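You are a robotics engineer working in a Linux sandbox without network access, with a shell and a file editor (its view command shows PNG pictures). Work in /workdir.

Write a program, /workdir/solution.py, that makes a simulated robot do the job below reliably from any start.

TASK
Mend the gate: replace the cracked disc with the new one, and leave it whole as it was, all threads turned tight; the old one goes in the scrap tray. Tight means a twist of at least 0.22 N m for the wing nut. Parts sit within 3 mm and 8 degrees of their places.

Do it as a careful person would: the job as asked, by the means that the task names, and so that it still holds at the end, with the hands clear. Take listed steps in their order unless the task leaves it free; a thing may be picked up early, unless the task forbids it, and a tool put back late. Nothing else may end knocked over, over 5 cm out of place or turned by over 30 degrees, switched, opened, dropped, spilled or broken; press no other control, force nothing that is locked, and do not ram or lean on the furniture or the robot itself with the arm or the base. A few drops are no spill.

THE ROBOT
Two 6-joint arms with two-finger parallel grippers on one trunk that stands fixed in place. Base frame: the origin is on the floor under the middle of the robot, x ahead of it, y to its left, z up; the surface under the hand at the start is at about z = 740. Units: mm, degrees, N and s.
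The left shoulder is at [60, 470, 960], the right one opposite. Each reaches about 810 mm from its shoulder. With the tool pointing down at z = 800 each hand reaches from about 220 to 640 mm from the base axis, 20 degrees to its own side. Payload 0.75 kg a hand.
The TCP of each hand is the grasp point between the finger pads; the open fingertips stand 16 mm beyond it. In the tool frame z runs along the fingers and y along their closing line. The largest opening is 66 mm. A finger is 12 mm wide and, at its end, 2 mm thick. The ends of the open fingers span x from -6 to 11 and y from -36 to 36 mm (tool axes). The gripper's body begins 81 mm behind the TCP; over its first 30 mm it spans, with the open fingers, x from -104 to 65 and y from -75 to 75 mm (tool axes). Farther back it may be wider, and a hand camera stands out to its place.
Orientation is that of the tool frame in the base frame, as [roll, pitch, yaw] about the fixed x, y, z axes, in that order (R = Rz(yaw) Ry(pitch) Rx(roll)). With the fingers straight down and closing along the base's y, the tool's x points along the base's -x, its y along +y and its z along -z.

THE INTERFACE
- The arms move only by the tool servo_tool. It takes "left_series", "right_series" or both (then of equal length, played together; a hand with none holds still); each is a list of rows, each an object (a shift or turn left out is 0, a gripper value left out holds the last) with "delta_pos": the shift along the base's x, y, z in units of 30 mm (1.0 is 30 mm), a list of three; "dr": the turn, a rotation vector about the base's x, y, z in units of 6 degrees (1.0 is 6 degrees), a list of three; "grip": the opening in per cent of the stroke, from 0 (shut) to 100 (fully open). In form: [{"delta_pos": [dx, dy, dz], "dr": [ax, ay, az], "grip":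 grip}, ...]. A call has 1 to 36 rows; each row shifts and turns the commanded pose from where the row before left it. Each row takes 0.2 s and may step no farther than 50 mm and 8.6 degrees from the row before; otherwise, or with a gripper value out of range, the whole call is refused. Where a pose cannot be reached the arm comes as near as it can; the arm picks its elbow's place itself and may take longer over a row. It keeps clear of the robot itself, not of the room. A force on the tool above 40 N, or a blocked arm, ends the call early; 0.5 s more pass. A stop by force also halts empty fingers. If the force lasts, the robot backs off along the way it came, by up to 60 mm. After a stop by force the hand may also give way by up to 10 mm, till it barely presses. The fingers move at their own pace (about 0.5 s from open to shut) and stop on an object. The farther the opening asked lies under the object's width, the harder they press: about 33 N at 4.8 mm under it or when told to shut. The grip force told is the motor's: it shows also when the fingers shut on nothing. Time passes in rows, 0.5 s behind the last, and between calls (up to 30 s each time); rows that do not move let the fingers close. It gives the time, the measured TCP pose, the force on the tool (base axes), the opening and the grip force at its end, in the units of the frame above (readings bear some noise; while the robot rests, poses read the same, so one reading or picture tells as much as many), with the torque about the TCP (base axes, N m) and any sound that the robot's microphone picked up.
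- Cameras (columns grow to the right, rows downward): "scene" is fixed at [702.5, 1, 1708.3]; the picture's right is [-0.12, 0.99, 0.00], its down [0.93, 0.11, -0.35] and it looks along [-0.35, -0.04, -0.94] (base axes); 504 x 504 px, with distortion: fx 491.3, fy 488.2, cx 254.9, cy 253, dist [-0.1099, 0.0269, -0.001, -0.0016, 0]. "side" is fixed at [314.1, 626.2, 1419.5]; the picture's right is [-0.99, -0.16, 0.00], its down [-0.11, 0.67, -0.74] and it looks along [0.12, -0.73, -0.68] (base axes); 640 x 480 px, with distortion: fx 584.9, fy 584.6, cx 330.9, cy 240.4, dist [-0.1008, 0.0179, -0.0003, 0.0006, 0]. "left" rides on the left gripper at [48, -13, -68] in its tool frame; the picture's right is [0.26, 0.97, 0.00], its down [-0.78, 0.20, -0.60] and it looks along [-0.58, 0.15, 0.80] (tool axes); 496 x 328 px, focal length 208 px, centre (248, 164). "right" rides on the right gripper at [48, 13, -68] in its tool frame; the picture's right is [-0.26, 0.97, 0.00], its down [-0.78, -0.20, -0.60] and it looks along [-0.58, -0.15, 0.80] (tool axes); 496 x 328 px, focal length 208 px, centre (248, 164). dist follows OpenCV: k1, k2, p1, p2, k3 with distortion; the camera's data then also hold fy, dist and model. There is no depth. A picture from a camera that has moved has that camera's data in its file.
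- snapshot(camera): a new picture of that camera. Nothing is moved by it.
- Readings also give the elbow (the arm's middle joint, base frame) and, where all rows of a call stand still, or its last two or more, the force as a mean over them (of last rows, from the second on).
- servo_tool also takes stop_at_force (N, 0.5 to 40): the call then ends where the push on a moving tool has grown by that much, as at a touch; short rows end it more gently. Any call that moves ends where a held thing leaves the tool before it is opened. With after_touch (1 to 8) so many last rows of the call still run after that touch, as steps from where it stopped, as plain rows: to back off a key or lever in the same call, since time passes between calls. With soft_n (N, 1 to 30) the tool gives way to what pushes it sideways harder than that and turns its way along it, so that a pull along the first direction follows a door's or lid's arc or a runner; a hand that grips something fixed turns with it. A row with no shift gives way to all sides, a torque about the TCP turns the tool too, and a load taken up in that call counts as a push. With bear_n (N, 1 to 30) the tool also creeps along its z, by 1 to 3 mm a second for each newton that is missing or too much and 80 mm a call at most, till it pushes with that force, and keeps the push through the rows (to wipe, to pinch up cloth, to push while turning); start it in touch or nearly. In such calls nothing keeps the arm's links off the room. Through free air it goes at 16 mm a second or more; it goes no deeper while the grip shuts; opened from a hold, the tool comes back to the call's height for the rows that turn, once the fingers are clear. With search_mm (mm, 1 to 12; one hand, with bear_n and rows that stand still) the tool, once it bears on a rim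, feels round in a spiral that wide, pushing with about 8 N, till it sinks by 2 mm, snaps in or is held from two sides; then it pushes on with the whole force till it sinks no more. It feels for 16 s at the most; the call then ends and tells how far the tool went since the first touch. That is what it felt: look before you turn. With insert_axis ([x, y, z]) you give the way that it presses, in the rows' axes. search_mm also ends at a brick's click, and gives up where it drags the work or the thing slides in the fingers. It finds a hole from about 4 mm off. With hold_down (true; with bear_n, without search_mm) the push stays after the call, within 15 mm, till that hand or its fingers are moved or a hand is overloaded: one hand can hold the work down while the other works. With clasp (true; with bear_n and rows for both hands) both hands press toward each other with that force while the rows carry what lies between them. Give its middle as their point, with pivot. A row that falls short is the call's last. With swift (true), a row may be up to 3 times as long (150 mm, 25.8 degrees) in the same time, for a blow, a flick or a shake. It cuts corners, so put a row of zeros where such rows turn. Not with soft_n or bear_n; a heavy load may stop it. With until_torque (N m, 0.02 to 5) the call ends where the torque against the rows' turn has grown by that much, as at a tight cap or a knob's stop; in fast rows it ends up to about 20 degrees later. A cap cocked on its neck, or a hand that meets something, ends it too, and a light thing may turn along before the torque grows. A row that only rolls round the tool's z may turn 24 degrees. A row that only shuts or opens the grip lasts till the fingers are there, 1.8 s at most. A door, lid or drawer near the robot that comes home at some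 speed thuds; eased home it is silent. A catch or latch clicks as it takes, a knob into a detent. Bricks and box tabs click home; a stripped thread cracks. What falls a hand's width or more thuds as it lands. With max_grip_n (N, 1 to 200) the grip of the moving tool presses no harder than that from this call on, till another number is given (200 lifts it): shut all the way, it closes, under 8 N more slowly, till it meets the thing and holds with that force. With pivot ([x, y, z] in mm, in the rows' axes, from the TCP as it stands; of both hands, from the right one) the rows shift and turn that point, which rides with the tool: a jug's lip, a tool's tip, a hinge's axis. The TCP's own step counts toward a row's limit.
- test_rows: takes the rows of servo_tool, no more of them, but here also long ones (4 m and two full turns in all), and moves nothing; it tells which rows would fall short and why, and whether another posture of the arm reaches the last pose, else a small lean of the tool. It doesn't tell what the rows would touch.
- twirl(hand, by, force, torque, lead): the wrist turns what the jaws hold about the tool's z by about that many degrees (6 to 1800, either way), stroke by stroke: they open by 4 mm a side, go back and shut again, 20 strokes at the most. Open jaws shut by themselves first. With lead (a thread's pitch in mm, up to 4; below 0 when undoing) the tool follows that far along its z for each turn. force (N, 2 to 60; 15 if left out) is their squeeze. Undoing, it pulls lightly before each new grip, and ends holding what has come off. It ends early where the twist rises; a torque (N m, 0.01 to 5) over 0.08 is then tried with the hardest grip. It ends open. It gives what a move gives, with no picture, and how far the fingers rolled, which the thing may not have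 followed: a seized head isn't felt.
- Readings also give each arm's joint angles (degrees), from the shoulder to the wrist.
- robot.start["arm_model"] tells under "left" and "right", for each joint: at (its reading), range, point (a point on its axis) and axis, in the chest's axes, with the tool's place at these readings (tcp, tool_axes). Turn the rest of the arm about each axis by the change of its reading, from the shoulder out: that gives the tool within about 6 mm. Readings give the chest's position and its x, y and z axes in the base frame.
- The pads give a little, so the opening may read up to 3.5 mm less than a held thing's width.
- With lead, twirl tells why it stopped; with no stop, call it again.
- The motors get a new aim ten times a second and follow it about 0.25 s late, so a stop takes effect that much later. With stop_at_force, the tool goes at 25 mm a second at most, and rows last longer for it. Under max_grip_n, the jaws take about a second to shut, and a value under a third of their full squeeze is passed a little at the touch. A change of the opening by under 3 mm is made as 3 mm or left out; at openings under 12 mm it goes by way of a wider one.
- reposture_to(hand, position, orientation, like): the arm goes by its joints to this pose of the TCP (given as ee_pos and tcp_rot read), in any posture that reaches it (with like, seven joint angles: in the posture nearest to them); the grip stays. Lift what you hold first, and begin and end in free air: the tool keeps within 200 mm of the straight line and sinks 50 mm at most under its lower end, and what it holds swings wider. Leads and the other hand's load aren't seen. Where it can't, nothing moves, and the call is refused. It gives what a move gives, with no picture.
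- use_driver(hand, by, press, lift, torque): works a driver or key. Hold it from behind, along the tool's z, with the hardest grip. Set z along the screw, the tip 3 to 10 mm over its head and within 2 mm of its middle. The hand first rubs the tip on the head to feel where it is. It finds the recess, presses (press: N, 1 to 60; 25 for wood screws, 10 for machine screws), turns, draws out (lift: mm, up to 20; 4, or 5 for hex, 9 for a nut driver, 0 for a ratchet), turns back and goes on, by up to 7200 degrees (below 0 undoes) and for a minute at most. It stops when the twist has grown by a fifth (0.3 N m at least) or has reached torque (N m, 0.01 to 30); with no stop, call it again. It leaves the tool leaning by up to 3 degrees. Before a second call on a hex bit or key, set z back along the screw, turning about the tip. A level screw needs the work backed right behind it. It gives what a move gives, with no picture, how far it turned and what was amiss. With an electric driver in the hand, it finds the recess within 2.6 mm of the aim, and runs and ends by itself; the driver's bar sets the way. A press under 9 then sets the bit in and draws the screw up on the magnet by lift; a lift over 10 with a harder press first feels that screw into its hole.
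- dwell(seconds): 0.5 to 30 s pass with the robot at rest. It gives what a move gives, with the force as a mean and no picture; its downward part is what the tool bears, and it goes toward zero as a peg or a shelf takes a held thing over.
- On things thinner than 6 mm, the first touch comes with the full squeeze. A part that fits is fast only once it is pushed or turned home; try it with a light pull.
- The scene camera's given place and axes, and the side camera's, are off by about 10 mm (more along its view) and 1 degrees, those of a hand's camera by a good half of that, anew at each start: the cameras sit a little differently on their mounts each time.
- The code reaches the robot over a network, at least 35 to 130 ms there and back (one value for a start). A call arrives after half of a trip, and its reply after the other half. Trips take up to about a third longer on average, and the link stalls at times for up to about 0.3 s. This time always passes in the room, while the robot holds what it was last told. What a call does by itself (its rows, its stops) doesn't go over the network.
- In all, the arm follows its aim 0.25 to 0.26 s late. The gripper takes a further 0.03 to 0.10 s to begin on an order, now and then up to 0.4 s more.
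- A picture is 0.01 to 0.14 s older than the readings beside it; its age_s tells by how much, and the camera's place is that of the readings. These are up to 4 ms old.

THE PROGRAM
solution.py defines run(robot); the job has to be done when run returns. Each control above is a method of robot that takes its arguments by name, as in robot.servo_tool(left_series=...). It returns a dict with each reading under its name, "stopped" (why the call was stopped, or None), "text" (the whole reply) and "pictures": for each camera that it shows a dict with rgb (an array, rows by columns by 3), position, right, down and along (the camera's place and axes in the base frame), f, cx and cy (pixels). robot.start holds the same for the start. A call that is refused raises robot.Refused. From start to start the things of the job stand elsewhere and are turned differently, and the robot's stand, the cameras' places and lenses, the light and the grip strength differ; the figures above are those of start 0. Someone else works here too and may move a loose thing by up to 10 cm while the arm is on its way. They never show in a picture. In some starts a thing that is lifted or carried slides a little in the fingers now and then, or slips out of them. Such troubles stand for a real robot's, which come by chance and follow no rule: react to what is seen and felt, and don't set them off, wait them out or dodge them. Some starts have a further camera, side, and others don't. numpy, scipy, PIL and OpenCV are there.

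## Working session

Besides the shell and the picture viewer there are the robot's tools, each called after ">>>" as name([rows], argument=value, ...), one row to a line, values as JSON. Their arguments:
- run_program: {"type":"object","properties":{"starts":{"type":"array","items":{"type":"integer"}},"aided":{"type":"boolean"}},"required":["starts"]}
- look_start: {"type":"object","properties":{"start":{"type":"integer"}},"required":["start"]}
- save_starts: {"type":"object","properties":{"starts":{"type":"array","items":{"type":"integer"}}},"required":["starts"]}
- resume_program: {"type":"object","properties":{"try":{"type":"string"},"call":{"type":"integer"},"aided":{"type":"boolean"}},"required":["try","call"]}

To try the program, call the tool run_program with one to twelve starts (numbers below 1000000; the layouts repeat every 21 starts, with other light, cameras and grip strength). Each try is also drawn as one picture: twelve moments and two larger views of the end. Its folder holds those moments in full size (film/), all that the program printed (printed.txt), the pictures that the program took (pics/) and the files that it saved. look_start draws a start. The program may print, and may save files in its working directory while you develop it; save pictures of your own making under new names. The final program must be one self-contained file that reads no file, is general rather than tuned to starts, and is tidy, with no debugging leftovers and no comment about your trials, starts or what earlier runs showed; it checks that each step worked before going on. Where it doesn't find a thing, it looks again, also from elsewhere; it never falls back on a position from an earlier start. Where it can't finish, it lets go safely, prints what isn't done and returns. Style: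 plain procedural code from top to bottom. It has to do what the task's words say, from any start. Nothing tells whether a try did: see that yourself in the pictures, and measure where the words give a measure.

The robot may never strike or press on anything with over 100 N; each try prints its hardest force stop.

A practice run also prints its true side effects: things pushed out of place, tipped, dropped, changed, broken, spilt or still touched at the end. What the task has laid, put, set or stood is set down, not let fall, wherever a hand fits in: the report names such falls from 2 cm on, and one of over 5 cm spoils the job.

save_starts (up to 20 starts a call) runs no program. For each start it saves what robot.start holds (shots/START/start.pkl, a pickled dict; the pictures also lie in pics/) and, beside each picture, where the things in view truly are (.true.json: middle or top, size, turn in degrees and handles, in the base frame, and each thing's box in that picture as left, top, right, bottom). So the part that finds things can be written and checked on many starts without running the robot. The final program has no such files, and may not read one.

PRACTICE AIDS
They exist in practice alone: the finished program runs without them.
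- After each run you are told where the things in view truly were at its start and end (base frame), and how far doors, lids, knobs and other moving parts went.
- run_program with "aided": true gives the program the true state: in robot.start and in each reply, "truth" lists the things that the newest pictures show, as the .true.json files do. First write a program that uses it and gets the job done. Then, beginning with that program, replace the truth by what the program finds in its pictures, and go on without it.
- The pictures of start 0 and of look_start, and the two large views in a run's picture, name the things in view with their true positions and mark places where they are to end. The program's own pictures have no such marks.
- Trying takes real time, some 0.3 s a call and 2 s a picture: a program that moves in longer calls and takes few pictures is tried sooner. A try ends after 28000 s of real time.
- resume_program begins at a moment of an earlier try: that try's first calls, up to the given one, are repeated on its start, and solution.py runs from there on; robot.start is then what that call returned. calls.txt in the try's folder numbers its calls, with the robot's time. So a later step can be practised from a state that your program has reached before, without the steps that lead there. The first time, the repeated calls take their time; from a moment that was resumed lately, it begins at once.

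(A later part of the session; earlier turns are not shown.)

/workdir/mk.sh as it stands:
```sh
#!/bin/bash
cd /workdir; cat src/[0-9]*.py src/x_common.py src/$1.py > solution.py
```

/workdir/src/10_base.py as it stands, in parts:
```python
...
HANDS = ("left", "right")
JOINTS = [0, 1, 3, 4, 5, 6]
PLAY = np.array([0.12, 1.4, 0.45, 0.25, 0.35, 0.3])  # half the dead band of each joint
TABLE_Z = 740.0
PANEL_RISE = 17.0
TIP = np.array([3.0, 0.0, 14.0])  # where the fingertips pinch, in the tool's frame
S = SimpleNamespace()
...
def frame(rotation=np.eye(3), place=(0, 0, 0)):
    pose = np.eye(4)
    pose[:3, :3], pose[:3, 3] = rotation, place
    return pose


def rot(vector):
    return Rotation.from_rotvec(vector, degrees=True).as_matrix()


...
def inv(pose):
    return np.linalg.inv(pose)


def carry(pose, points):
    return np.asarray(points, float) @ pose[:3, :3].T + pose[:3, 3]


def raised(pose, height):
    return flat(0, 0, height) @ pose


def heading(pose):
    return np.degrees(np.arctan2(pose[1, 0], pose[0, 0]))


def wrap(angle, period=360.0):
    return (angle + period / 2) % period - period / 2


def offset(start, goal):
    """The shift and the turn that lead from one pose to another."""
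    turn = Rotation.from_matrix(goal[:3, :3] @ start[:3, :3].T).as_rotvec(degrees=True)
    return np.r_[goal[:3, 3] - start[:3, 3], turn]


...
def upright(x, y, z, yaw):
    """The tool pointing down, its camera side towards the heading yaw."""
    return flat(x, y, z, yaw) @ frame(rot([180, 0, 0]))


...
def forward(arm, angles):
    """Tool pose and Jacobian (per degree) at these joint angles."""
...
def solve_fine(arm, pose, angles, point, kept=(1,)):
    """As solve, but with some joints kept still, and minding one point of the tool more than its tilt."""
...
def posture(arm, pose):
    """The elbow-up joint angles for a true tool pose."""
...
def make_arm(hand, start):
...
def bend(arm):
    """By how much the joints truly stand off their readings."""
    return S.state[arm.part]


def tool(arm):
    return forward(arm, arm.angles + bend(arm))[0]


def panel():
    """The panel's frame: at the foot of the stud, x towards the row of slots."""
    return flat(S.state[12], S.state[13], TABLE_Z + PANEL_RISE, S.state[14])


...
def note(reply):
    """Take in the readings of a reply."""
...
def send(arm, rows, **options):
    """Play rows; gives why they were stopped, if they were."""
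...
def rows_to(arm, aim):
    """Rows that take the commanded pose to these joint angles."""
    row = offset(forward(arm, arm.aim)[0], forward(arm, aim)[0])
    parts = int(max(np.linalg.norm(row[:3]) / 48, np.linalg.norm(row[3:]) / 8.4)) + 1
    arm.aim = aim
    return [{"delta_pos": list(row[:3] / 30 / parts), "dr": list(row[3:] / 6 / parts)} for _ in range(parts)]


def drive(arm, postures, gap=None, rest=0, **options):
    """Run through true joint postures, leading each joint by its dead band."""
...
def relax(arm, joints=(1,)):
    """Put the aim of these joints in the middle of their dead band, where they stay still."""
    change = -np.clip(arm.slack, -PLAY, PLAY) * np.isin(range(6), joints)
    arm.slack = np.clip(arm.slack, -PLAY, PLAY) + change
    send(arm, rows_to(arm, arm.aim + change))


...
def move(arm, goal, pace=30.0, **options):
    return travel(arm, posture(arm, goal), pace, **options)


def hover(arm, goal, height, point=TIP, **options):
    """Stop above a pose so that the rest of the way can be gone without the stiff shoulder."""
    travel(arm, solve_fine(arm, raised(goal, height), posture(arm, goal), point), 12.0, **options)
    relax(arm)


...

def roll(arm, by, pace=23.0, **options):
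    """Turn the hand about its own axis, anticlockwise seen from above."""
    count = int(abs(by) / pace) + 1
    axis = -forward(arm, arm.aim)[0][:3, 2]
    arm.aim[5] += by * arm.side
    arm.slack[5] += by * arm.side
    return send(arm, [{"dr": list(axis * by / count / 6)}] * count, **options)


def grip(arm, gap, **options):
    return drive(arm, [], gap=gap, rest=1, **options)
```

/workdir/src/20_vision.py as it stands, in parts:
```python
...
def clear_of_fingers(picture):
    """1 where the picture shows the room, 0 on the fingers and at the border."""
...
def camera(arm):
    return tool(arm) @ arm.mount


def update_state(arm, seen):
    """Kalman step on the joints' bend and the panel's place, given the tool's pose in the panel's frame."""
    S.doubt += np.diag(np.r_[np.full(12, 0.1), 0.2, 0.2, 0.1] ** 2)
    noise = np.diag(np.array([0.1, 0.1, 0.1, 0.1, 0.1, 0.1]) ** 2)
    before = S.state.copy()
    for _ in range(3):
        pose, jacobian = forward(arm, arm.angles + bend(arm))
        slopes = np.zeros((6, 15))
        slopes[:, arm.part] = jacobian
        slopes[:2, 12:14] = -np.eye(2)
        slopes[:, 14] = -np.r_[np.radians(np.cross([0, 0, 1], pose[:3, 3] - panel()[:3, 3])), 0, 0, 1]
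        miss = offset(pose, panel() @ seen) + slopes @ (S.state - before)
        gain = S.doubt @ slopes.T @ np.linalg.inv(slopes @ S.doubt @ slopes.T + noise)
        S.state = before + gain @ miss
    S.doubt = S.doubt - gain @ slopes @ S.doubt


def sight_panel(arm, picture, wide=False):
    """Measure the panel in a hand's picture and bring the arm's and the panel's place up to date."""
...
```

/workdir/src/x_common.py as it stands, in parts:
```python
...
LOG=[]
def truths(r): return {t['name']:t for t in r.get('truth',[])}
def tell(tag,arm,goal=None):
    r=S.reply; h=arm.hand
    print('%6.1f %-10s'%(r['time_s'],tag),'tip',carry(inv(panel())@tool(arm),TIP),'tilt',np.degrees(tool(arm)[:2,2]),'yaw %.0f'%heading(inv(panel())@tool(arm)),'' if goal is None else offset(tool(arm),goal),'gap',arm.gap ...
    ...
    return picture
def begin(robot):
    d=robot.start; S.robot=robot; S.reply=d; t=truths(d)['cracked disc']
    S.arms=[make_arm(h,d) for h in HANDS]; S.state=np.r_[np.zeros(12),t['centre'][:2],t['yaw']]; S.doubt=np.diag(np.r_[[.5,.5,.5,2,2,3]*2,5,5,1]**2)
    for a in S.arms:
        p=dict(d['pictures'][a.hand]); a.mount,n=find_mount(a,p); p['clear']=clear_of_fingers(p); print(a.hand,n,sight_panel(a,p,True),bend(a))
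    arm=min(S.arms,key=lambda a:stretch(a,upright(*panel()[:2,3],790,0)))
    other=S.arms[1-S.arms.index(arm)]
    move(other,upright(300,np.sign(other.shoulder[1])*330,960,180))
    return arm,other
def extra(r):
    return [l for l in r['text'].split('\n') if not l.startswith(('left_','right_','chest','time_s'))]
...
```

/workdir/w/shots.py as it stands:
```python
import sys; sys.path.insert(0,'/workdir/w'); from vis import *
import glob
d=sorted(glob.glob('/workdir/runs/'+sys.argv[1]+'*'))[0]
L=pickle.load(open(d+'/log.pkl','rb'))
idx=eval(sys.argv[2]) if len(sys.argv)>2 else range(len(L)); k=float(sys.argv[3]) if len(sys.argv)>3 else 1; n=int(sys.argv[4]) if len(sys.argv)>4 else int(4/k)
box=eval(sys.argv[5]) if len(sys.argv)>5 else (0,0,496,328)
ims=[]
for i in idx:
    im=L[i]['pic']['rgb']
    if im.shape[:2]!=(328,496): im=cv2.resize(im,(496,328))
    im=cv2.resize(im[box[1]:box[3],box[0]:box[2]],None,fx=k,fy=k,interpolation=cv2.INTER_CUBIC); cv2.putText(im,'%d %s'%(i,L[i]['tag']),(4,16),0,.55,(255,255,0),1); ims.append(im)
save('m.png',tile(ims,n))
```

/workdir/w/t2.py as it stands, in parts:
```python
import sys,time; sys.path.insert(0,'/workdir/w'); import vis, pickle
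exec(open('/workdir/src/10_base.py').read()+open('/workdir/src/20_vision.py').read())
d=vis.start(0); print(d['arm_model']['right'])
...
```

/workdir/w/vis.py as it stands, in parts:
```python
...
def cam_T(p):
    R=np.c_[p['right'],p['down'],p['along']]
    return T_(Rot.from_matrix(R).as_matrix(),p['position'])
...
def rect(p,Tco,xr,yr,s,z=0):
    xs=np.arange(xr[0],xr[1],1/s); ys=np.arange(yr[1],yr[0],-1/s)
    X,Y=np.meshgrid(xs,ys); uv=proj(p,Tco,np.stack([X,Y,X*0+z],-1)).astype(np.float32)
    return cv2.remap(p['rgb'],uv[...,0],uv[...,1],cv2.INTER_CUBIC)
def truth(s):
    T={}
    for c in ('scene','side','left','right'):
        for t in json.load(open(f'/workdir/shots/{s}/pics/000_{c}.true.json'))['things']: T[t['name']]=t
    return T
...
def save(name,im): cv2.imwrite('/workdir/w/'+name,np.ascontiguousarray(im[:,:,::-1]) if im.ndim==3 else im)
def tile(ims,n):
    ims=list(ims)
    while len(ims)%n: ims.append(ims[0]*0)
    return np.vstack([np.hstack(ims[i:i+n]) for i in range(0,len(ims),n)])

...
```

>>> run_program(starts=[0], aided=true)

```text
start 0: the program ran to its end; ended at 202 s after 147 calls; force stops 0; side effects: none; picture: runs/012_start0/film.png
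truly, at the start (base frame, mm): nuc end panel middle [427.0, -33.0, 763.0], turned -95.0 degrees; new disc middle [547.0, 228.0, 749.0], turned -72.0 degrees; spacer middle [434.0, 48.0, 768.0], turned -95.0 degrees; wing nut middle [434.0, 48.0, 786.0], turned -95.0 degrees; cracked disc middle [434.0, 48.0, 766.0], turned -95.0 degrees; scrap top [425.0, -295.0, 744.0], turned -90.0 degrees; scrap tray middle [425.0, -295.0, 755.0], turned -90.0 degrees; entrance gate leaflet middle [745.0, -91.0, 873.0], turned -95.0 degrees
truly, at the end (base frame, mm): nuc end panel middle [427.0, -33.0, 763.0], turned -95.0 degrees; new disc middle [547.0, 228.0, 749.0], turned -72.0 degrees; spacer middle [434.0, 48.0, 768.0], turned -95.0 degrees; wing nut middle [434.0, 48.0, 786.0], turned -95.0 degrees; cracked disc middle [434.0, 48.0, 766.0], turned -95.0 degrees; scrap top [425.0, -295.0, 744.0], turned -90.0 degrees; scrap tray middle [425.0, -295.0, 755.0], turned -90.0 degrees; entrance gate leaflet middle [745.0, -91.0, 873.0], turned -95.0 degrees; honey section middle [320.0, -665.0, 794.0], turned -88.0 degrees; honey section middle [408.0, -669.0, 794.0], turned -91.0 degrees; honey section middle [496.0, -665.0, 794.0], turned -89.0 degrees
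1 [-1.0 -1.0 -1.0 -1.0 -1.0 -1.0 -1.0 -1.0 -1.0 -1.0 -1.1 -1.1 -1.1 -1.1 -1.1 -1.1]
   2 [-0.5 -0.2  0.0  0.0 -0.2 -0.3 -0.5 -0.8 -0.8 -0.4 -0.5 -0.5 -0.2  0.0  0.1 -0.5]
   4 [ 0.0  0.1 -0.1 -0.1 -0.3 -0.3  0.0 -0.1 -0.1 -0.3 -0.2 -0.2 -0.2 -0.1 -0.1  0.2]
joint 2 [0, 0, 0, 0]
   1 [-1.1 -1.1 -1.1 -1.1 -1.1 -1.1 -1.1 -1.1 -1.2 -1.2 -1.2 -1.2 -1.2 -1.2 -1.2 -1.2]
   2 [-0.5 -0.4 -0.3 -0.3 -0.3 -0.5 -0.7 -0.9 -0.4 -0.1 -0.3 -0.2 -0.3 -0.1  0.0 -0.6]
   4 [ 0.3 -0.2  0.0  0.2 -0.2 -0.2 -0.2 -0.1 -0.2 -0.4 -0.3 -0.5  0.1  0.1 -0.2  0.2]
joint 2 [2, -4, 4, -2]
   1 [-1.2 -1.2 -1.2 -1.2 -1.2 -1.2 -1.2 -1.2 -1.2 -1.2 -1.2 -1.2 -1.2 -1.2 -1.3 -1.2]
   2 [-0.5 -0.5 -0.2 -0.3 -0.4 -0.2 -0.5 -0.6 -0.7 -0.5 -0.3 -0.2 -0.4 -0.1 -0.6 -0.7]
   4 [ 0.0  0.2  0.0 -0.3 -0.2 -0.2 -0.3  0.2  0.0 -0.2 -0.2 -0.3  0.2 -0.2  0.2  0.3]
joint 4 []
   1 [-1.2 -1.2 -1.2 -1.2 -1.2 -1.2 -1.2 -1.2 -1.2 -1.2 -1.2 -1.2 -1.2 -1.3 -1.2 -1.3]
   2 [-0.9 -1.0 -1.0 -1.0 -0.9 -0.7 -0.5 -0.5 -0.5 -0.5  0.1  0.1  0.1 -0.1 -0.2 -0.2]
   4 [ 0.6  0.4  0.6  0.4  0.2 -0.2 -0.2 -0.4 -0.2 -0.4 -0.7 -0.7 -0.5 -0.1  0.1  0.0]
joint 4 [0, 0, 0, 0]
   1 [-1.3 -1.3 -1.3 -1.3 -1.3 -1.3 -1.3 -1.3 -1.3 -1.3 -1.3 -1.3 -1.3 -1.3 -1.3 -1.3]
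   2 [-0.3 -0.3 -0.3 -0.4 -0.5 -0.5 -0.5 -0.4 -0.2 -0.3 -0.4 -0.4 -0.4 -0.5 -0.4 -0.4]
   4 [ 0.3  0.2  0.4  0.5  0.3 -0.1 -0.1 -0.3 -0.5  0.0 -0.2 -0.2  0.0  0.3 -0.1  0.1]
joint 4 [2, -4, 4, -2]
   1 [-1.3 -1.3 -1.3 -1.3 -1.3 -1.2 -1.3 -1.2 -1.2 -1.2 -1.2 -1.2 -1.2 -1.2 -1.3 -1.2]
   2 [-0.6 -0.4 -0.1 -0.2 -0.8 -0.8 -0.6 -0.7 -0.7 -0.5 -0.5 -0.5 -0.5 -0.5 -0.4 -0.4]
   4 [ 0.3  0.2 -0.2  0.0  0.4  0.1  0.3  0.3  0.1 -0.1 -0.3 -0.1  0.1  0.0  0.1  0.1]
joint 1 []
   1 [-0.5 -0.5  0.0 -0.3 -1.1 -1.8 -2.5 -2.8 -3.1 -2.9 -3.5 -3.0 -2.2 -1.5 -0.8 -0.3]
   2 [-0.5 -0.4 -0.7 -1.0 -0.5 -0.4 -0.4 -0.4 -0.4 -0.3  0.2  0.2 -0.2 -0.5 -0.5 -0.5]
   4 [ 0.1  0.0  0.4  0.1 -0.2 -0.1 -0.1 -0.1 -0.3 -0.1 -0.6 -0.4 -0.1  0.1  0.0  0.0]
joint 1 [0, 0, 0, 0]
   1 [-0.8 -0.8 -0.7 -0.9 -1.6 -2.3 -2.9 -3.0 -3.2 -2.8 -2.7 -2.8 -2.1 -1.4 -0.7  0.0]
   2 [-0.2 -0.1  0.0  0.0  0.0  0.0  0.0 -0.1  0.0  0.0 -0.2 -0.2 -0.3 -0.9 -1.0 -1.5]
   4 [-0.3 -0.3 -0.2 -0.3 -0.2 -0.1 -0.2 -0.2 -0.4 -0.1 -0.1 -0.2  0.0  0.3  0.4  0.7]
joint 1 [2, -4, 4, -2]
   1 [-0.5 -0.7 -0.6 -0.5 -1.2 -1.9 -2.5 -2.6 -2.8 -2.8 -2.7 -2.8 -2.0 -1.3 -0.6 -0.5]
   2 [-0.7 -0.3 -0.3 -0.3 -0.3 -0.2 -0.3 -0.3 -0.2 -0.2 -0.2 -0.3 -0.4 -0.8 -0.8 -0.7]
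   4 [ 0.0  0.0 -0.3 -0.1 -0.2 -0.1 -0.1  0.0 -0.3 -0.2  0.0  0.0 -0.2  0.3  0.3  0.1]
```

```bash
cd /workdir && head -14 runs/012_start0/printed.txt
```

```text
joint 2 []
   1 [-1.0 -1.0 -1.0 -1.0 -1.0 -1.0 -1.0 -1.0 -1.0 -1.0 -1.1 -1.1 -1.1 -1.1 -1.1 -1.1]
   2 [-0.5 -0.2  0.0  0.0 -0.2 -0.3 -0.5 -0.8 -0.8 -0.4 -0.5 -0.5 -0.2  0.0  0.1 -0.5]
   4 [ 0.0  0.1 -0.1 -0.1 -0.3 -0.3  0.0 -0.1 -0.1 -0.3 -0.2 -0.2 -0.2 -0.1 -0.1  0.2]
joint 2 [0, 0, 0, 0]
   1 [-1.1 -1.1 -1.1 -1.1 -1.1 -1.1 -1.1 -1.1 -1.2 -1.2 -1.2 -1.2 -1.2 -1.2 -1.2 -1.2]
   2 [-0.5 -0.4 -0.3 -0.3 -0.3 -0.5 -0.7 -0.9 -0.4 -0.1 -0.3 -0.2 -0.3 -0.1  0.0 -0.6]
   4 [ 0.3 -0.2  0.0  0.2 -0.2 -0.2 -0.2 -0.1 -0.2 -0.4 -0.3 -0.5  0.1  0.1 -0.2  0.2]
joint 2 [2, -4, 4, -2]
   1 [-1.2 -1.2 -1.2 -1.2 -1.2 -1.2 -1.2 -1.2 -1.2 -1.2 -1.2 -1.2 -1.2 -1.2 -1.3 -1.2]
   2 [-0.5 -0.5 -0.2 -0.3 -0.4 -0.2 -0.5 -0.6 -0.7 -0.5 -0.3 -0.2 -0.4 -0.1 -0.6 -0.7]
   4 [ 0.0  0.2  0.0 -0.3 -0.2 -0.2 -0.3  0.2  0.0 -0.2 -0.2 -0.3  0.2 -0.2  0.2  0.3]
joint 4 []
   1 [-1.2 -1.2 -1.2 -1.2 -1.2 -1.2 -1.2 -1.2 -1.2 -1.2 -1.2 -1.2 -1.2 -1.3 -1.2 -1.3]
```

```bash
cd /workdir && cat > src/x6.py <<'E'
def raw(arm,dq,j,wig):
    rows=rows_to(arm,arm.aim+np.array(dq))
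    for w in wig: rows+=rows_to(arm,arm.aim+np.eye(6)[j]*w)
    send(arm,rows)
    p=np.array(S.reply['left_ee_pos'])-[430,50,850]; u=np.array([370,-420,0])/np.hypot(370,420)
    return p@u,p@np.cross([0,0,1],u),p[2]
def experiment(robot):
    d=robot.start; S.robot=robot; S.reply=d
    S.arms=[make_arm(h,d) for h in HANDS]; S.state=np.zeros(15)
    arm=S.arms[0]
    move(S.arms[1],upright(300,-330,960,180))
    g=upright(430,50,850,40)
    r=note(robot.reposture_to(hand='left',position=list(g[:3,3]),orientation=list(Rotation.from_matrix(g[:3,:3]).as_euler('xyz',degrees=True))))
    arm.aim=posture(arm,g); raw(arm,[0,-.8,0,0,0,0],0,[])
    np.set_printoptions(precision=1,linewidth=250)
    for j,st,n in ((0,.04,7),(4,.115,7)):
      for wj,wig in ((0,[]),(5,[4,-4]),(1,[.5,-1,1,-.5])):
        E=np.array([raw(arm,np.eye(6)[j]*st*s,wj,wig) for s in [1]*n+[-1]*2*n+[1]*n]); print('joint',j,wig)
        for k in ((1,) if j==0 else (0,2)): print('  ',k,str(E[:,k]).replace('  ',' '))
E
./mk.sh x6
```

```text
(no output)
```

>>> run_program(starts=[0], aided=true)

```text
start 0: the program ran to its end; ended at 212 s after 171 calls; force stops 0; side effects: none; picture: runs/013_start0/film.png
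truly, at the start (base frame, mm): nuc end panel middle [427.0, -33.0, 763.0], turned -95.0 degrees; new disc middle [547.0, 228.0, 749.0], turned -72.0 degrees; spacer middle [434.0, 48.0, 768.0], turned -95.0 degrees; wing nut middle [434.0, 48.0, 786.0], turned -95.0 degrees; cracked disc middle [434.0, 48.0, 766.0], turned -95.0 degrees; scrap top [425.0, -295.0, 744.0], turned -90.0 degrees; scrap tray middle [425.0, -295.0, 755.0], turned -90.0 degrees; entrance gate leaflet middle [745.0, -91.0, 873.0], turned -95.0 degrees
truly, at the end (base frame, mm): nuc end panel middle [427.0, -33.0, 763.0], turned -95.0 degrees; new disc middle [547.0, 228.0, 749.0], turned -72.0 degrees; spacer middle [434.0, 48.0, 768.0], turned -95.0 degrees; wing nut middle [434.0, 48.0, 786.0], turned -95.0 degrees; cracked disc middle [434.0, 48.0, 766.0], turned -95.0 degrees; scrap top [425.0, -295.0, 744.0], turned -90.0 degrees; scrap tray middle [425.0, -295.0, 755.0], turned -90.0 degrees; entrance gate leaflet middle [745.0, -91.0, 873.0], turned -95.0 degrees; honey section middle [320.0, -665.0, 794.0], turned -88.0 degrees; honey section middle [408.0, -669.0, 794.0], turned -91.0 degrees; honey section middle [496.0, -665.0, 794.0], turned -89.0 degrees
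joint 0 []
   1 [-1.1 -1.1 -1.2 -1.2 -1.2 -1.3 -1.3 -1.4 -1.5 -1.6 -1.6 -1.2 -1.1 -1.1 -1.2 -0.9 -0.7 -0.4 1.3 1.5 1.5 1.6 1.6 1.6 1.6 1.6 1.3 1.2]
joint 0 [4, -4]
   1 [ 0.5 0.5 0.3 -0.2 -0.6 -0.8 -1.8 -2.7 -2.7 -2.6 -2.0 -1.8 -1.5 -0.7 0.6 0.8 1.2 0.9 1.8 2.2 2.4 2.5 2.5 2.5 2.5 2.4 2.3 1.4]
joint 0 [0.5, -1, 1, -0.5]
   1 [ 1.2 -0.3 0.1 -1.0 -1.0 -1.3 -1.9 -1.7 -1.4 -1.1 -1.1 -1.1 -1.3 -0.3 -0.9 0.6 1.4 2.0 2.3 2.4 2.5 2.9 2.5 2.6 2.3 2.3 1.6 1.3]
joint 4 []
   0 [-2.6 -2.6 -2.7 -4.0 -4.0 -3.9 -4.1 -4.3 -4.4 -4.5 -4.5 -4.5 -4.4 -2.9 -2.8 -2.4 -1.4 -0.9 -0.9 -0.9 -0.7 -0.7 -0.5 -0.2 -0.1 -0.8 -0.9 -2.4]
   2 [-6.4 -6.5 -6.6 -6.5 -6.4 -6.4 -6.6 -6.7 -6.9 -7.1 -7.2 -7.2 -7.2 -5.3 -5.2 -5.3 -5.3 -5.3 -5.4 -5.4 -5.3 -5.2 -5.1 -5.1 -5.6 -6.4 -6.5 -6.6]
joint 4 [4, -4]
   0 [-2.9 -3.0 -3.7 -4.8 -4.9 -5.5 -5.8 -5.8 -5.0 -4.8 -3.9 -3.0 -2.1 -3.1 -3.1 -2.9 -1.5 -1.3 -1.1 1.1 0.8 0.5 -0.3 -1.1 -0.5 -1.2 -2.5 -2.5]
   2 [-6.7 -6.2 -5.8 -9.0 -9.1 -7.7 -9.0 -8.3 -5.7 -5.6 -5.6 -5.8 -5.8 -8.3 -8.2 -7.8 -5.7 -5.6 -5.6 -5.7 -7.5 -5.1 -4.8 -5.9 -6.1 -5.9 -6.0 -6.0]
joint 4 [0.5, -1, 1, -0.5]
   0 [-3.4 -4.5 -3.7 -4.9 -4.8 -3.8 -5.7 -4.2 -3.4 -4.5 -4.4 -2.6 -2.7 -2.2 -3.2 -1.2 -2.2 -0.3 0.3 0.0 -0.3 0.2 -0.6 -1.6 -0.9 -1.9 -1.7 -3.1]
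   2 [-8.0 -9.0 -9.3 -9.2 -6.8 -6.0 -5.9 -5.5 -4.5 -4.8 -6.7 -6.8 -6.6 -7.3 -8.3 -6.6 -7.9 -7.4 -6.1 -6.2 -6.3 -6.5 -7.8 -7.7 -6.7 -7.8 -8.4 -8.6]
```

```bash
cd /workdir && python - <<'E'
s=open('src/10_base.py').read()
s=s.replace('''PLAY = np.array([0.12, 1.4, 0.45, 0.25, 0.35, 0.3])  # half the dead band of each joint
''','''PLAY = np.array([0.12, 1.25, 0.4, 0.2, 0.25, 0.3])  # half the dead band of each joint
STIFFNESS = np.array([1.5, 4.0, 3.5, 0.3, 0.6, 0.2])  # N m per degree
''')
s=s.replace("TIP = np.array([3.0, 0.0, 14.0])  # where the fingertips pinch, in the tool's frame","TIP = np.array([0.0, 0.0, 16.0])  # the end of the fingers, in the tool's frame")
a=s.index('def hover('); b=s.index('def roll(')
s=s[:a]+'''def swing_to(arm, goal):
    """Go by the joints to a pose in free air; this also tells the commanded pose anew."""
    aim = posture(arm, goal) - bend(arm)
    pose = forward(arm, aim)[0]
    note(S.robot.reposture_to(hand=arm.hand, position=list(pose[:3, 3]), like=list(np.insert(aim, 2, 0.0)),
                              orientation=list(Rotation.from_matrix(pose[:3, :3]).as_euler("xyz", degrees=True))))
    arm.aim, arm.slack = aim, np.zeros(6)


def glide(arm, goal, point=TIP, pace=4.0, level=0.0, **options):
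    """Take a point of the tool along a straight line to where the goal has it.

    The stiff shoulder is spared where that tilts the tool little; a height within level is let be."""
    angles, start = arm.angles + bend(arm), tool(arm)
    shift, turn = carry(goal, point) - carry(start, point), offset(start, goal)[3:]
    for kept in ((1, 2), (1,), ())[int(abs(shift[2]) >= level):]:
        reached = forward(arm, solve_fine(arm, goal, angles, point, kept))[0]
        if np.linalg.norm(offset(reached, goal)[3:]) < 2.0:
            break
    count = int(max(np.linalg.norm(shift) / pace, np.linalg.norm(turn) / 8)) + 1
    postures = []
    for share in np.arange(1, count + 1) / count:
        pose = frame(rot(share * turn) @ start[:3, :3])
        pose[:3, 3] = carry(start, point) + share * shift - carry(pose, point)
        angles = solve_fine(arm, pose, angles, point, kept)
        postures.append(angles)
    stopped = drive(arm, postures, **options)
    if not kept:
        relax(arm)
    return stopped


def settle(arm, goal, point=TIP, within=0.7, level=2.0, tries=12):
    """Glide until the point is at its place: sideways within so many mm, in height within level."""
    for attempt in range(tries):
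        miss = carry(goal, point) - carry(tool(arm), point)
        ease = 1 + attempt / tries
        if np.hypot(*miss[:2]) < within * ease and abs(miss[2]) < level * ease:
            S.tries = attempt
            return True
        glide(arm, goal, point, level=level)
    S.tries = tries
    return False


def press(arm, force):
    """Aim the joints so that the tool pushes straight down with about this force."""
    lead = np.degrees(forward(arm, arm.angles + bend(arm))[1][2]) * -force / 1000 / STIFFNESS
    slack = np.clip(arm.slack, -PLAY, PLAY)
    change = lead + np.clip(8 * lead, -PLAY, PLAY) - slack
    arm.slack = slack + change
    send(arm, sum((rows_to(arm, arm.aim + change / 4) for _ in range(4)), []))
    return change


def ease_off(arm, change):
    """Take back the push that press gave."""
    arm.slack = arm.slack - change
    send(arm, sum((rows_to(arm, arm.aim - change / 2) for _ in range(2)), []))


'''+s[b:]
open('src/10_base.py','w').write(s)
s=open('src/20_vision.py').read()
s=s.replace("np.r_[np.full(12, 0.1), 0.2, 0.2, 0.1]","np.r_[np.full(12, 0.07), 3.0, 3.0, 1.5]")
open('src/20_vision.py','w').write(s)
s=open('src/x_common.py').read()
s=s.replace("    move(other,upright(300,np.sign(other.shoulder[1])*330,960,180))","    swing_to(other,upright(300,other.side*330,960,180)); swing_to(arm,upright(*arm_start(arm),180))")
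a=s.index("def tell("); b=s.index("def begin(")
s=s[:a]+'''def arm_start(arm): return tool(arm)[:3,3]
def f1(v): return '['+' '.join('%.1f'%x for x in v)+']'
def tell(tag,arm,goal=None):
    r=S.reply; h=arm.hand
    print('%4.0f %-8s'%(r['time_s'],tag),f1(carry(inv(panel())@tool(arm),TIP)),'tilt',f1(np.degrees(tool(arm)[:2,2])),'yaw %.0f'%heading(inv(panel())@tool(arm)),'gap',arm.gap,'Fz',r[h+'_wrist_force'][2],'Tz',r[h+'_ft_torque'][2],'lag %.1f'%(arm.aim-arm.angles)[5],'n',getattr(S,'tries',''),r['stopped'] or '',' '.join(l for l in extra(r) if 'allow' not in l and l.strip())[:150]); S.tries=''
def shot(arm,tag='',sight=True,names=('wing nut','nuc end panel')):
    r=S.robot.snapshot(camera=arm.hand)
    picture=dict(r['pictures'][arm.hand]); picture["clear"] = clear_of_fingers(picture)
    ok=sight_panel(arm,picture) if sight else None
    T=truths(r)
    LOG.append(dict(tag=tag,pic={k:v for k,v in picture.items() if k!='clear'},cam=camera(arm),tool=tool(arm),panel=panel(),truth=T,hand=arm.hand,gap=arm.gap,mount=arm.mount))
    print('     shot',len(LOG)-1,tag,ok,f1(S.state[12:]),' | '.join('%s %d %d %d y%d t%d'%(n[:3],*T[n]['centre'],T[n]['yaw'],T[n]['tilt']) for n in names if n in T))
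    return picture
def pinch(place,yaw): return upright(*place,yaw)@frame(place=-TIP)
def home_yaw(arm,place): return np.degrees(np.arctan2(*(arm.shoulder-place)[1::-1]))
'''+s[b:]
open('src/x_common.py','w').write(s)
E
cat > src/x7.py <<'E'
def experiment(robot):
    arm,other=begin(robot)
    home=home_yaw(arm,panel()[:3,3])
    yaw=home-60+wrap(heading(panel())-(home-60),180)
    G=lambda h,yaw:pinch(carry(panel(),(0,0,h)),yaw)
    move(arm,G(130,yaw),gap=30); shot(arm); move(arm,G(70,yaw),12); relax(arm); tell('high',arm); shot(arm)
    settle(arm,G(42,yaw),within=1.5,level=4); tell('settle',arm); shot(arm)
    for k in range(24):
        h=22+min(k*.4,7)
        settle(arm,G(h,yaw),within=1.2); tell('set%d'%k,arm)
        grip(arm,0)
        by=home+90-yaw
        if k==0:
            c=press(arm,12); tell('press',arm)
            for i in range(7): roll(arm,10,5); tell('loosen',arm)
            shot(arm); ease_off(arm,c); tell('eased',arm); by-=70
        roll(arm,by); tell('turn%.0f'%by,arm); shot(arm,'turn%d'%k,False)
        T=LOG[-1]['truth']
        if 'wing nut' in T and T['wing nut']['foot_top_z'][0]>=783:
            glide(arm,raised(tool(arm),6)); tell('pull',arm); shot(arm,'pull%d'%k,False)
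            T=LOG[-1]['truth']
            if T['wing nut']['foot_top_z'][0]>=787 and T['nuc end panel']['foot_top_z'][1]<788: break
            glide(arm,raised(tool(arm),-6)); tell('back',arm)
        grip(arm,46); roll(arm,-180); yaw=home-90; shot(arm,'ret%d'%k)
    glide(arm,raised(tool(arm),15)); tell('up',arm); shot(arm,'up')
E
./mk.sh x7
```

```text
(no output)
```

>>> run_program(starts=[0], aided=true)

```text
start 0: the program ran to its end; ended at 156 s after 142 calls; force stops 0; side effects: eg nut is still touched; picture: runs/014_start0/film.png
truly, at the start (base frame, mm): nuc end panel middle [427.0, -33.0, 763.0], turned -95.0 degrees; new disc middle [547.0, 228.0, 749.0], turned -72.0 degrees; spacer middle [434.0, 48.0, 768.0], turned -95.0 degrees; wing nut middle [434.0, 48.0, 786.0], turned -95.0 degrees; cracked disc middle [434.0, 48.0, 766.0], turned -95.0 degrees; scrap top [425.0, -295.0, 744.0], turned -90.0 degrees; scrap tray middle [425.0, -295.0, 755.0], turned -90.0 degrees; entrance gate leaflet middle [745.0, -91.0, 873.0], turned -95.0 degrees
truly, at the end (base frame, mm): nuc end panel middle [424.0, -25.0, 763.0], turned -87.0 degrees; new disc middle [547.0, 228.0, 749.0], turned -72.0 degrees; spacer middle [420.0, 56.0, 768.0], turned -68.0 degrees; wing nut middle [422.0, 53.0, 818.0], turned -161.0 degrees; cracked disc middle [421.0, 55.0, 766.0], turned -88.0 degrees; scrap top [425.0, -295.0, 744.0], turned -90.0 degrees; scrap tray middle [425.0, -295.0, 755.0], turned -90.0 degrees; entrance gate leaflet middle [745.0, -91.0, 873.0], turned -95.0 degrees; honey section middle [320.0, -665.0, 794.0], turned -88.0 degrees; honey section middle [408.0, -669.0, 794.0], turned -91.0 degrees; honey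 section middle [496.0, -665.0, 794.0], turned -89.0 degrees
03 set10    [-0.9 -0.9 26.3] tilt [-1.4 1.5] yaw 132 gap 46.2 Fz -0.3 Tz 0.0 lag 0.3 n 2  
 106 turn180  [-2.2 -0.6 26.5] tilt [-1.5 1.7] yaw -49 gap 12.1 Fz 3.1 Tz -0.04 lag 1.0 n   
     shot 24 turn10 None [425.6 53.7 -90.3] win 425 54 791 y20 t0 | nuc 425 -27 763 y-90 t0
     shot 25 ret10 True [425.4 56.0 -90.0] win 425 54 791 y21 t0 | nuc 425 -27 763 y-90 t0
 114 set11    [0.6 1.1 26.6] tilt [-0.3 0.4] yaw 132 gap 46.2 Fz 0.2 Tz -0.06 lag 0.3 n 3  
 118 turn180  [2.4 1.1 27.0] tilt [-0.2 0.2] yaw -49 gap 12.1 Fz 0.3 Tz -0.04 lag 1.2 n   
     shot 26 turn11 None [425.4 56.0 -90.0] win 425 51 792 y-161 t0 | nuc 427 -30 763 y-89 t0
     shot 27 ret11 True [426.0 53.2 -89.1] win 425 51 792 y-161 t0 | nuc 427 -30 763 y-89 t0
 122 set12    [-0.7 0.3 27.2] tilt [-0.0 0.4] yaw 130 gap 46.2 Fz -1.5 Tz 0.04 lag -0.1 n 1  
 125 turn180  [-0.9 -0.3 28.4] tilt [-0.3 0.5] yaw -51 gap 12.1 Fz 1.3 Tz -0.02 lag 0.9 n   
     shot 28 turn12 None [426.0 53.2 -89.1] win 425 52 793 y19 t1 | nuc 427 -28 763 y-89 t0
     shot 29 ret12 True [426.1 54.5 -88.8] win 425 52 792 y19 t0 | nuc 427 -28 763 y-89 t0
 130 set13    [-0.1 -1.1 28.9] tilt [-0.6 0.6] yaw 130 gap 46.0 Fz 1.3 Tz 0.01 lag -0.1 n 1  
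 133 turn180  [-2.3 -1.3 29.2] tilt [-1.0 1.0] yaw -51 gap 12.1 Fz 0.5 Tz -0.02 lag 0.9 n   
     shot 30 turn13 None [426.1 54.5 -88.8] win 423 54 792 y-161 t2 | nuc 426 -27 763 y-88 t0
     shot 31 ret13 True [424.1 56.4 -88.2] win 423 54 792 y-161 t0 | nuc 426 -27 763 y-88 t0
 138 set14    [0.3 0.0 28.5] tilt [-0.6 1.2] yaw 130 gap 46.2 Fz -0.4 Tz 0.01 lag 0.4 n 2  
 141 turn180  [-1.4 -1.5 29.1] tilt [-1.0 1.8] yaw -51 gap 12.1 Fz -0.2 Tz -0.04 lag 1.0 n   
     shot 32 turn14 None [424.1 56.4 -88.2] win 422 55 793 y19 t3 | nuc 425 -25 763 y-88 t0
     shot 33 ret14 True [422.6 57.6 -88.0] win 422 55 792 y19 t0 | nuc 425 -25 763 y-88 t0
 150 set15    [-1.0 -1.2 28.2] tilt [-1.4 1.8] yaw 130 gap 46.2 Fz -2.2 Tz -0.01 lag 0.0 n 5  
 153 turn180  [0.2 -1.2 31.8] tilt [-1.6 1.7] yaw -51 gap 12.1 Fz 0.6 Tz -0.05 lag 0.4 n   
     shot 34 turn15 None [422.6 57.6 -88.0] win 421 55 796 y-161 t3 | nuc 424 -25 763 y-87 t0
 154 pull     [-0.5 -1.6 34.5] tilt [-1.9 2.0] yaw -51 gap 12.1 Fz -2.0 Tz -0.01 lag 0.3 n   
     shot 35 pull15 None [422.6 57.6 -88.0] win 421 55 799 y-161 t4 | nuc 424 -25 763 y-87 t0
 156 up       [1.8 0.3 54.1] tilt [-2.4 2.5] yaw -50 gap 12.1 Fz -2.0 Tz 0.02 lag 0.3 n   
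     shot 36 up True [422.2 57.6 -87.6] win 422 53 818 y-161 t4 | nuc 424 -25 763 y-87 t0
```

```bash
cd /workdir && head -44 runs/014_start0/printed.txt
```

```text
left 73 True [ 0.39  0.02 -0.01 -2.75 -0.19 -1.54]
right 75 True [ 0.43  0.07 -0.17 -1.32 -0.32 -2.31]
     shot 0  True [435.4 49.9 -95.5] win 434 48 786 y-95 t0 | nuc 427 -33 763 y-95 t0
   9 high     [-2.9 -1.3 53.7] tilt [-1.1 1.2] yaw -180 gap 29.9 Fz 0.5 Tz 0.03 lag -0.1 n   
     shot 1  True [435.4 49.8 -95.6] win 434 48 786 y-95 t0 | nuc 427 -33 763 y-95 t0
  13 settle   [0.3 -0.8 42.3] tilt [-0.2 -0.0] yaw -180 gap 29.9 Fz 0.0 Tz 0.04 lag -0.1 n 3  
     shot 2  True [434.8 50.0 -95.5] win 434 48 786 y-95 t0 | nuc 427 -33 763 y-95 t0
  16 set0     [-0.1 -0.8 20.4] tilt [0.5 -1.0] yaw -180 gap 29.9 Fz 1.4 Tz 0.01 lag -0.3 n 2  
  18 press    [-0.7 -1.3 19.9] tilt [1.0 -1.3] yaw -180 gap 13.0 Fz 24.3 Tz -0.05 lag 0.0 n   
  19 loosen   [-1.8 -1.7 19.6] tilt [0.8 -1.1] yaw -170 gap 12.3 Fz 25.6 Tz -0.04 lag 0.1 n   
  21 loosen   [-2.4 -2.3 19.6] tilt [0.7 -0.8] yaw -161 gap 12.1 Fz 25.4 Tz -0.24 lag 1.0 n   
  22 loosen   [-2.2 -2.5 19.6] tilt [0.7 -0.8] yaw -151 gap 12.1 Fz 30.9 Tz -0.23 lag 0.9 n   
  23 loosen   [-2.2 -2.8 19.7] tilt [0.8 -0.7] yaw -141 gap 12.1 Fz 30.3 Tz -0.2 lag 0.6 n   
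  24 loosen   [-1.8 -3.2 19.7] tilt [0.7 -0.8] yaw -131 gap 12.1 Fz 28.7 Tz -0.18 lag 0.9 n   
  26 loosen   [-1.4 -3.6 19.7] tilt [0.7 -0.8] yaw -121 gap 12.1 Fz 26.7 Tz -0.18 lag 0.7 n   
  27 loosen   [-1.0 -3.7 19.7] tilt [0.7 -0.8] yaw -111 gap 12.1 Fz 29.9 Tz -0.2 lag 0.8 n   
     shot 3  False [434.8 50.0 -95.5] win 432 48 786 y-46 t0 | nuc 426 -32 763 y-95 t0
  28 eased    [-0.9 -4.0 19.8] tilt [0.7 -0.9] yaw -111 gap 12.1 Fz 7.2 Tz -0.06 lag 0.3 n   
  30 turn67   [-0.5 -4.7 19.9] tilt [0.3 -0.9] yaw -44 gap 12.1 Fz 5.3 Tz -0.1 lag 1.1 n   
     shot 4 turn0 None [434.8 50.0 -95.5] win 431 51 786 y22 t0 | nuc 426 -30 763 y-94 t0
     shot 5 ret0 True [430.9 53.8 -93.8] win 430 52 786 y22 t0 | nuc 425 -29 763 y-94 t0
  35 set1     [0.1 -0.8 22.4] tilt [-0.3 -0.1] yaw 135 gap 46.0 Fz 0.1 Tz 0.02 lag 0.4 n 2  
  38 turn180  [-0.4 0.3 25.2] tilt [-0.4 0.1] yaw -45 gap 12.1 Fz 2.0 Tz -0.08 lag 0.7 n   
     shot 6 turn1 None [430.9 53.8 -93.8] win 430 51 787 y-160 t0 | nuc 425 -30 763 y-93 t0
     shot 7 ret1 True [430.7 53.3 -93.3] win 430 51 787 y-159 t0 | nuc 425 -30 763 y-93 t0
  43 set2     [-0.0 1.0 23.9] tilt [-0.3 -0.1] yaw 135 gap 46.2 Fz 0.4 Tz 0.04 lag 0.2 n 1  
  46 turn180  [-0.4 -1.6 24.6] tilt [-0.6 0.5] yaw -47 gap 12.1 Fz -0.2 Tz -0.07 lag 1.1 n   
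     shot 8 turn2 None [430.7 53.3 -93.3] win 429 52 788 y19 t0 | nuc 425 -29 763 y-93 t0
     shot 9 ret2 True [429.6 54.0 -92.8] win 429 52 787 y19 t0 | nuc 425 -29 763 y-93 t0
  50 set3     [-0.1 -0.1 23.7] tilt [-0.5 0.6] yaw 135 gap 46.0 Fz 1.3 Tz 0.03 lag -0.7 n 0  
  53 turn180  [-0.2 -0.5 25.0] tilt [-0.5 0.7] yaw -47 gap 12.1 Fz 0.0 Tz -0.06 lag 0.8 n   
     shot 10 turn3 None [429.6 54.0 -92.8] win 429 52 789 y-161 t0 | nuc 425 -29 764 y-92 t0
     shot 11 ret3 True [429.6 54.2 -92.9] win 429 52 788 y-161 t0 | nuc 425 -29 763 y-92 t0
  56 set4     [0.2 0.3 23.3] tilt [-0.4 0.5] yaw 134 gap 46.0 Fz 0.6 Tz 0.01 lag -0.3 n 0  
  60 turn180  [-0.2 -1.0 23.0] tilt [-0.6 0.6] yaw -47 gap 12.1 Fz 0.4 Tz -0.04 lag 0.9 n   
     shot 12 turn4 None [429.6 54.2 -92.9] win 428 52 788 y18 t0 | nuc 425 -29 763 y-92 t0
     shot 13 ret4 True [428.7 54.3 -92.4] win 428 52 788 y18 t0 | nuc 425 -29 763 y-92 t0
  64 set5     [-1.0 -0.8 23.4] tilt [-0.8 1.0] yaw 134 gap 46.0 Fz 0.3 Tz 0.02 lag -0.4 n 1  
  67 turn180  [-1.0 -1.8 24.5] tilt [-1.1 1.1] yaw -47 gap 12.1 Fz 0.1 Tz -0.03 lag 0.7 n   
     shot 14 turn5 None [428.7 54.3 -92.4] win 426 53 790 y-162 t0 | nuc 424 -28 764 y-92 t0
     shot 15 ret5 True [426.9 55.5 -91.8] win 426 53 789 y-162 t0 | nuc 424 -28 763 y-92 t0
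  73 set6     [0.8 -0.1 24.1] tilt [-0.9 1.1] yaw 133 gap 46.0 Fz -0.3 Tz -0.01 lag 0.1 n 2  
  76 turn180  [2.2 1.7 25.3] tilt [-0.7 0.7] yaw -48 gap 12.1 Fz 0.2 Tz -0.04 lag 1.2 n   
     shot 16 turn6 None [426.9 55.5 -91.8] win 427 50 790 y18 t0 | nuc 425 -31 763 y-91 t0
```

```bash
cd /workdir && python w/shots.py 014_start0 "[2,3,33,36]" 3 4 "(170,40,330,220)"
```

```text
(no output)
```

View /workdir/w/m.png

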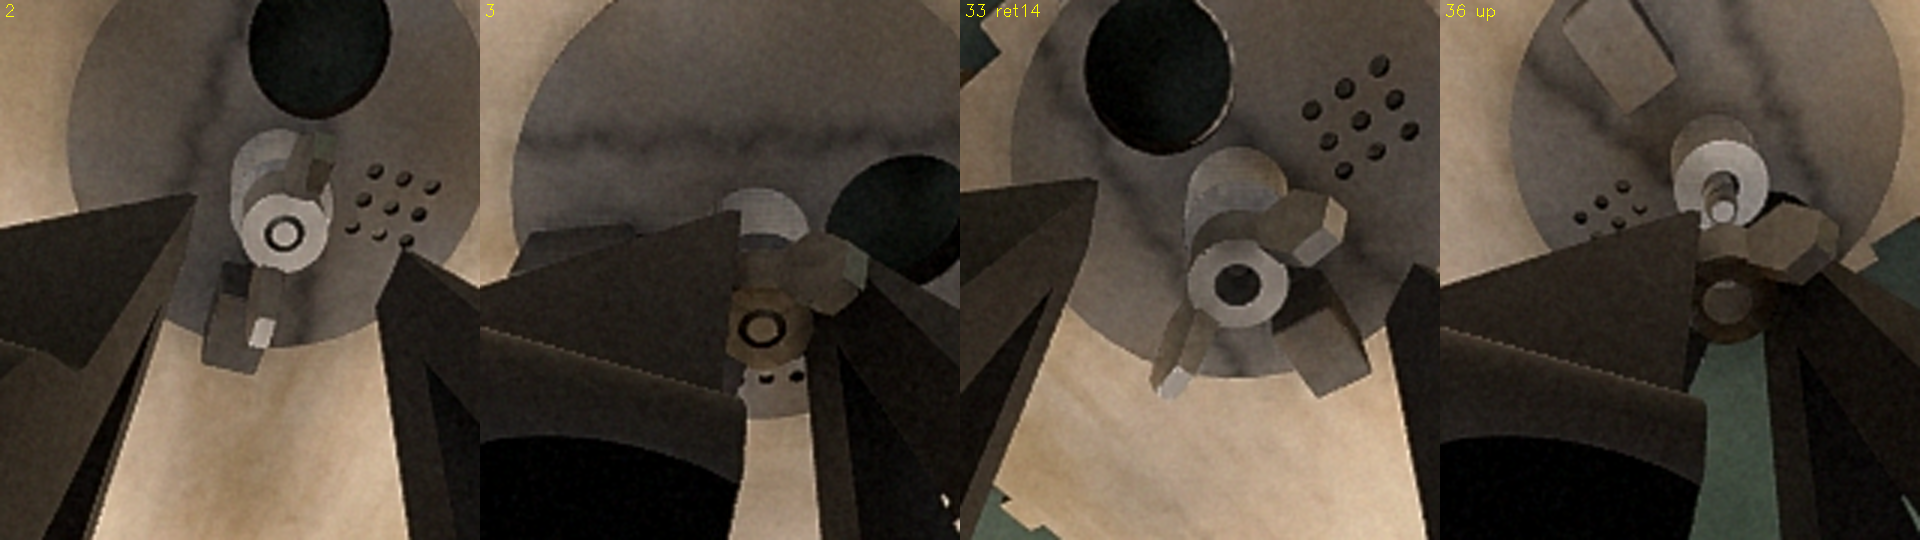

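```bash
cd /workdir && cat > w/c2.py <<'E'
import sys; sys.path.insert(0,'w'); from vis import *
SH=[np.array([60,470]),np.array([60,-470])]
D=lambda p:[int(np.linalg.norm(np.array(p[:2])-s)) for s in SH]
for s in range(21):
    T=truth(s); c=T['cracked disc']; n=T['new disc']; t=T['scrap tray']; l=T['entrance gate leaflet']
    tab=lambda o:np.array(o['centre'][:2])+28*np.array([np.cos(np.radians(o['yaw'])),np.sin(np.radians(o['yaw']))])
    print(s,'stud',c['centre'][:2],c['yaw'],D(c['centre']),'tab',D(tab(c)),'new',n['centre'][:2],n['yaw'],D(tab(n)),'tray',t['centre'][:2],D(t['centre'])[1],'leaf',l['centre'][:2],l['yaw'],'nutyaw',T['wing nut']['yaw']-c['yaw'])
print([ (start(s)['chest position'],start(s)['arm_model']['left']['point'][1]) for s in (0,5,23,37)])
E
python w/c2.py | sed 's/\.0//g'
```

```text
0 stud [434, 48] -95 [563, 638] tab [583, 615] new [547, 228] -72 [563, 834] tray [425, -295] 404 leaf [745, -91] -95 nutyaw 0
1 stud [363, 42] -89 [524, 594] tab [547, 571] new [534, 87] -24 [636, 739] tray [425, -295] 404 leaf [747, -77] -79 nutyaw 0
2 stud [361, -40] -100 [592, 524] tab [613, 499] new [471, 100] -4 [575, 717] tray [375, -345] 338 leaf [707, -145] -102 nutyaw 0Traceback (most recent call last):
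  File "/workdir/w/c2.py", line 5, in <module>
    T=truth(s); c=T['cracked disc']; n=T['new disc']; t=T['scrap tray']; l=T['entrance gate leaflet']
                                                                           ~^^^^^^^^^^^^^^^^^^^^^^^^^
KeyError: 'entrance gate leaflet'
```

```bash
cd /workdir && cat > w/c3.py <<'E'
import sys; sys.path.insert(0,'w'); from vis import *
ims=[]
for s in range(21):
    p=start(s)['pictures']['scene']; im=rect(p,inv:=np.linalg.inv(cam_T(p))@T_(Rz(90),[0,0,745]),(-520,480),(-800,-180),.33); cv2.putText(im,str(s),(4,16),0,.55,(255,255,0),1); ims.append(im)
save('m.png',tile(ims,6))
E
python w/c3.py
```

```text
(no output)
```

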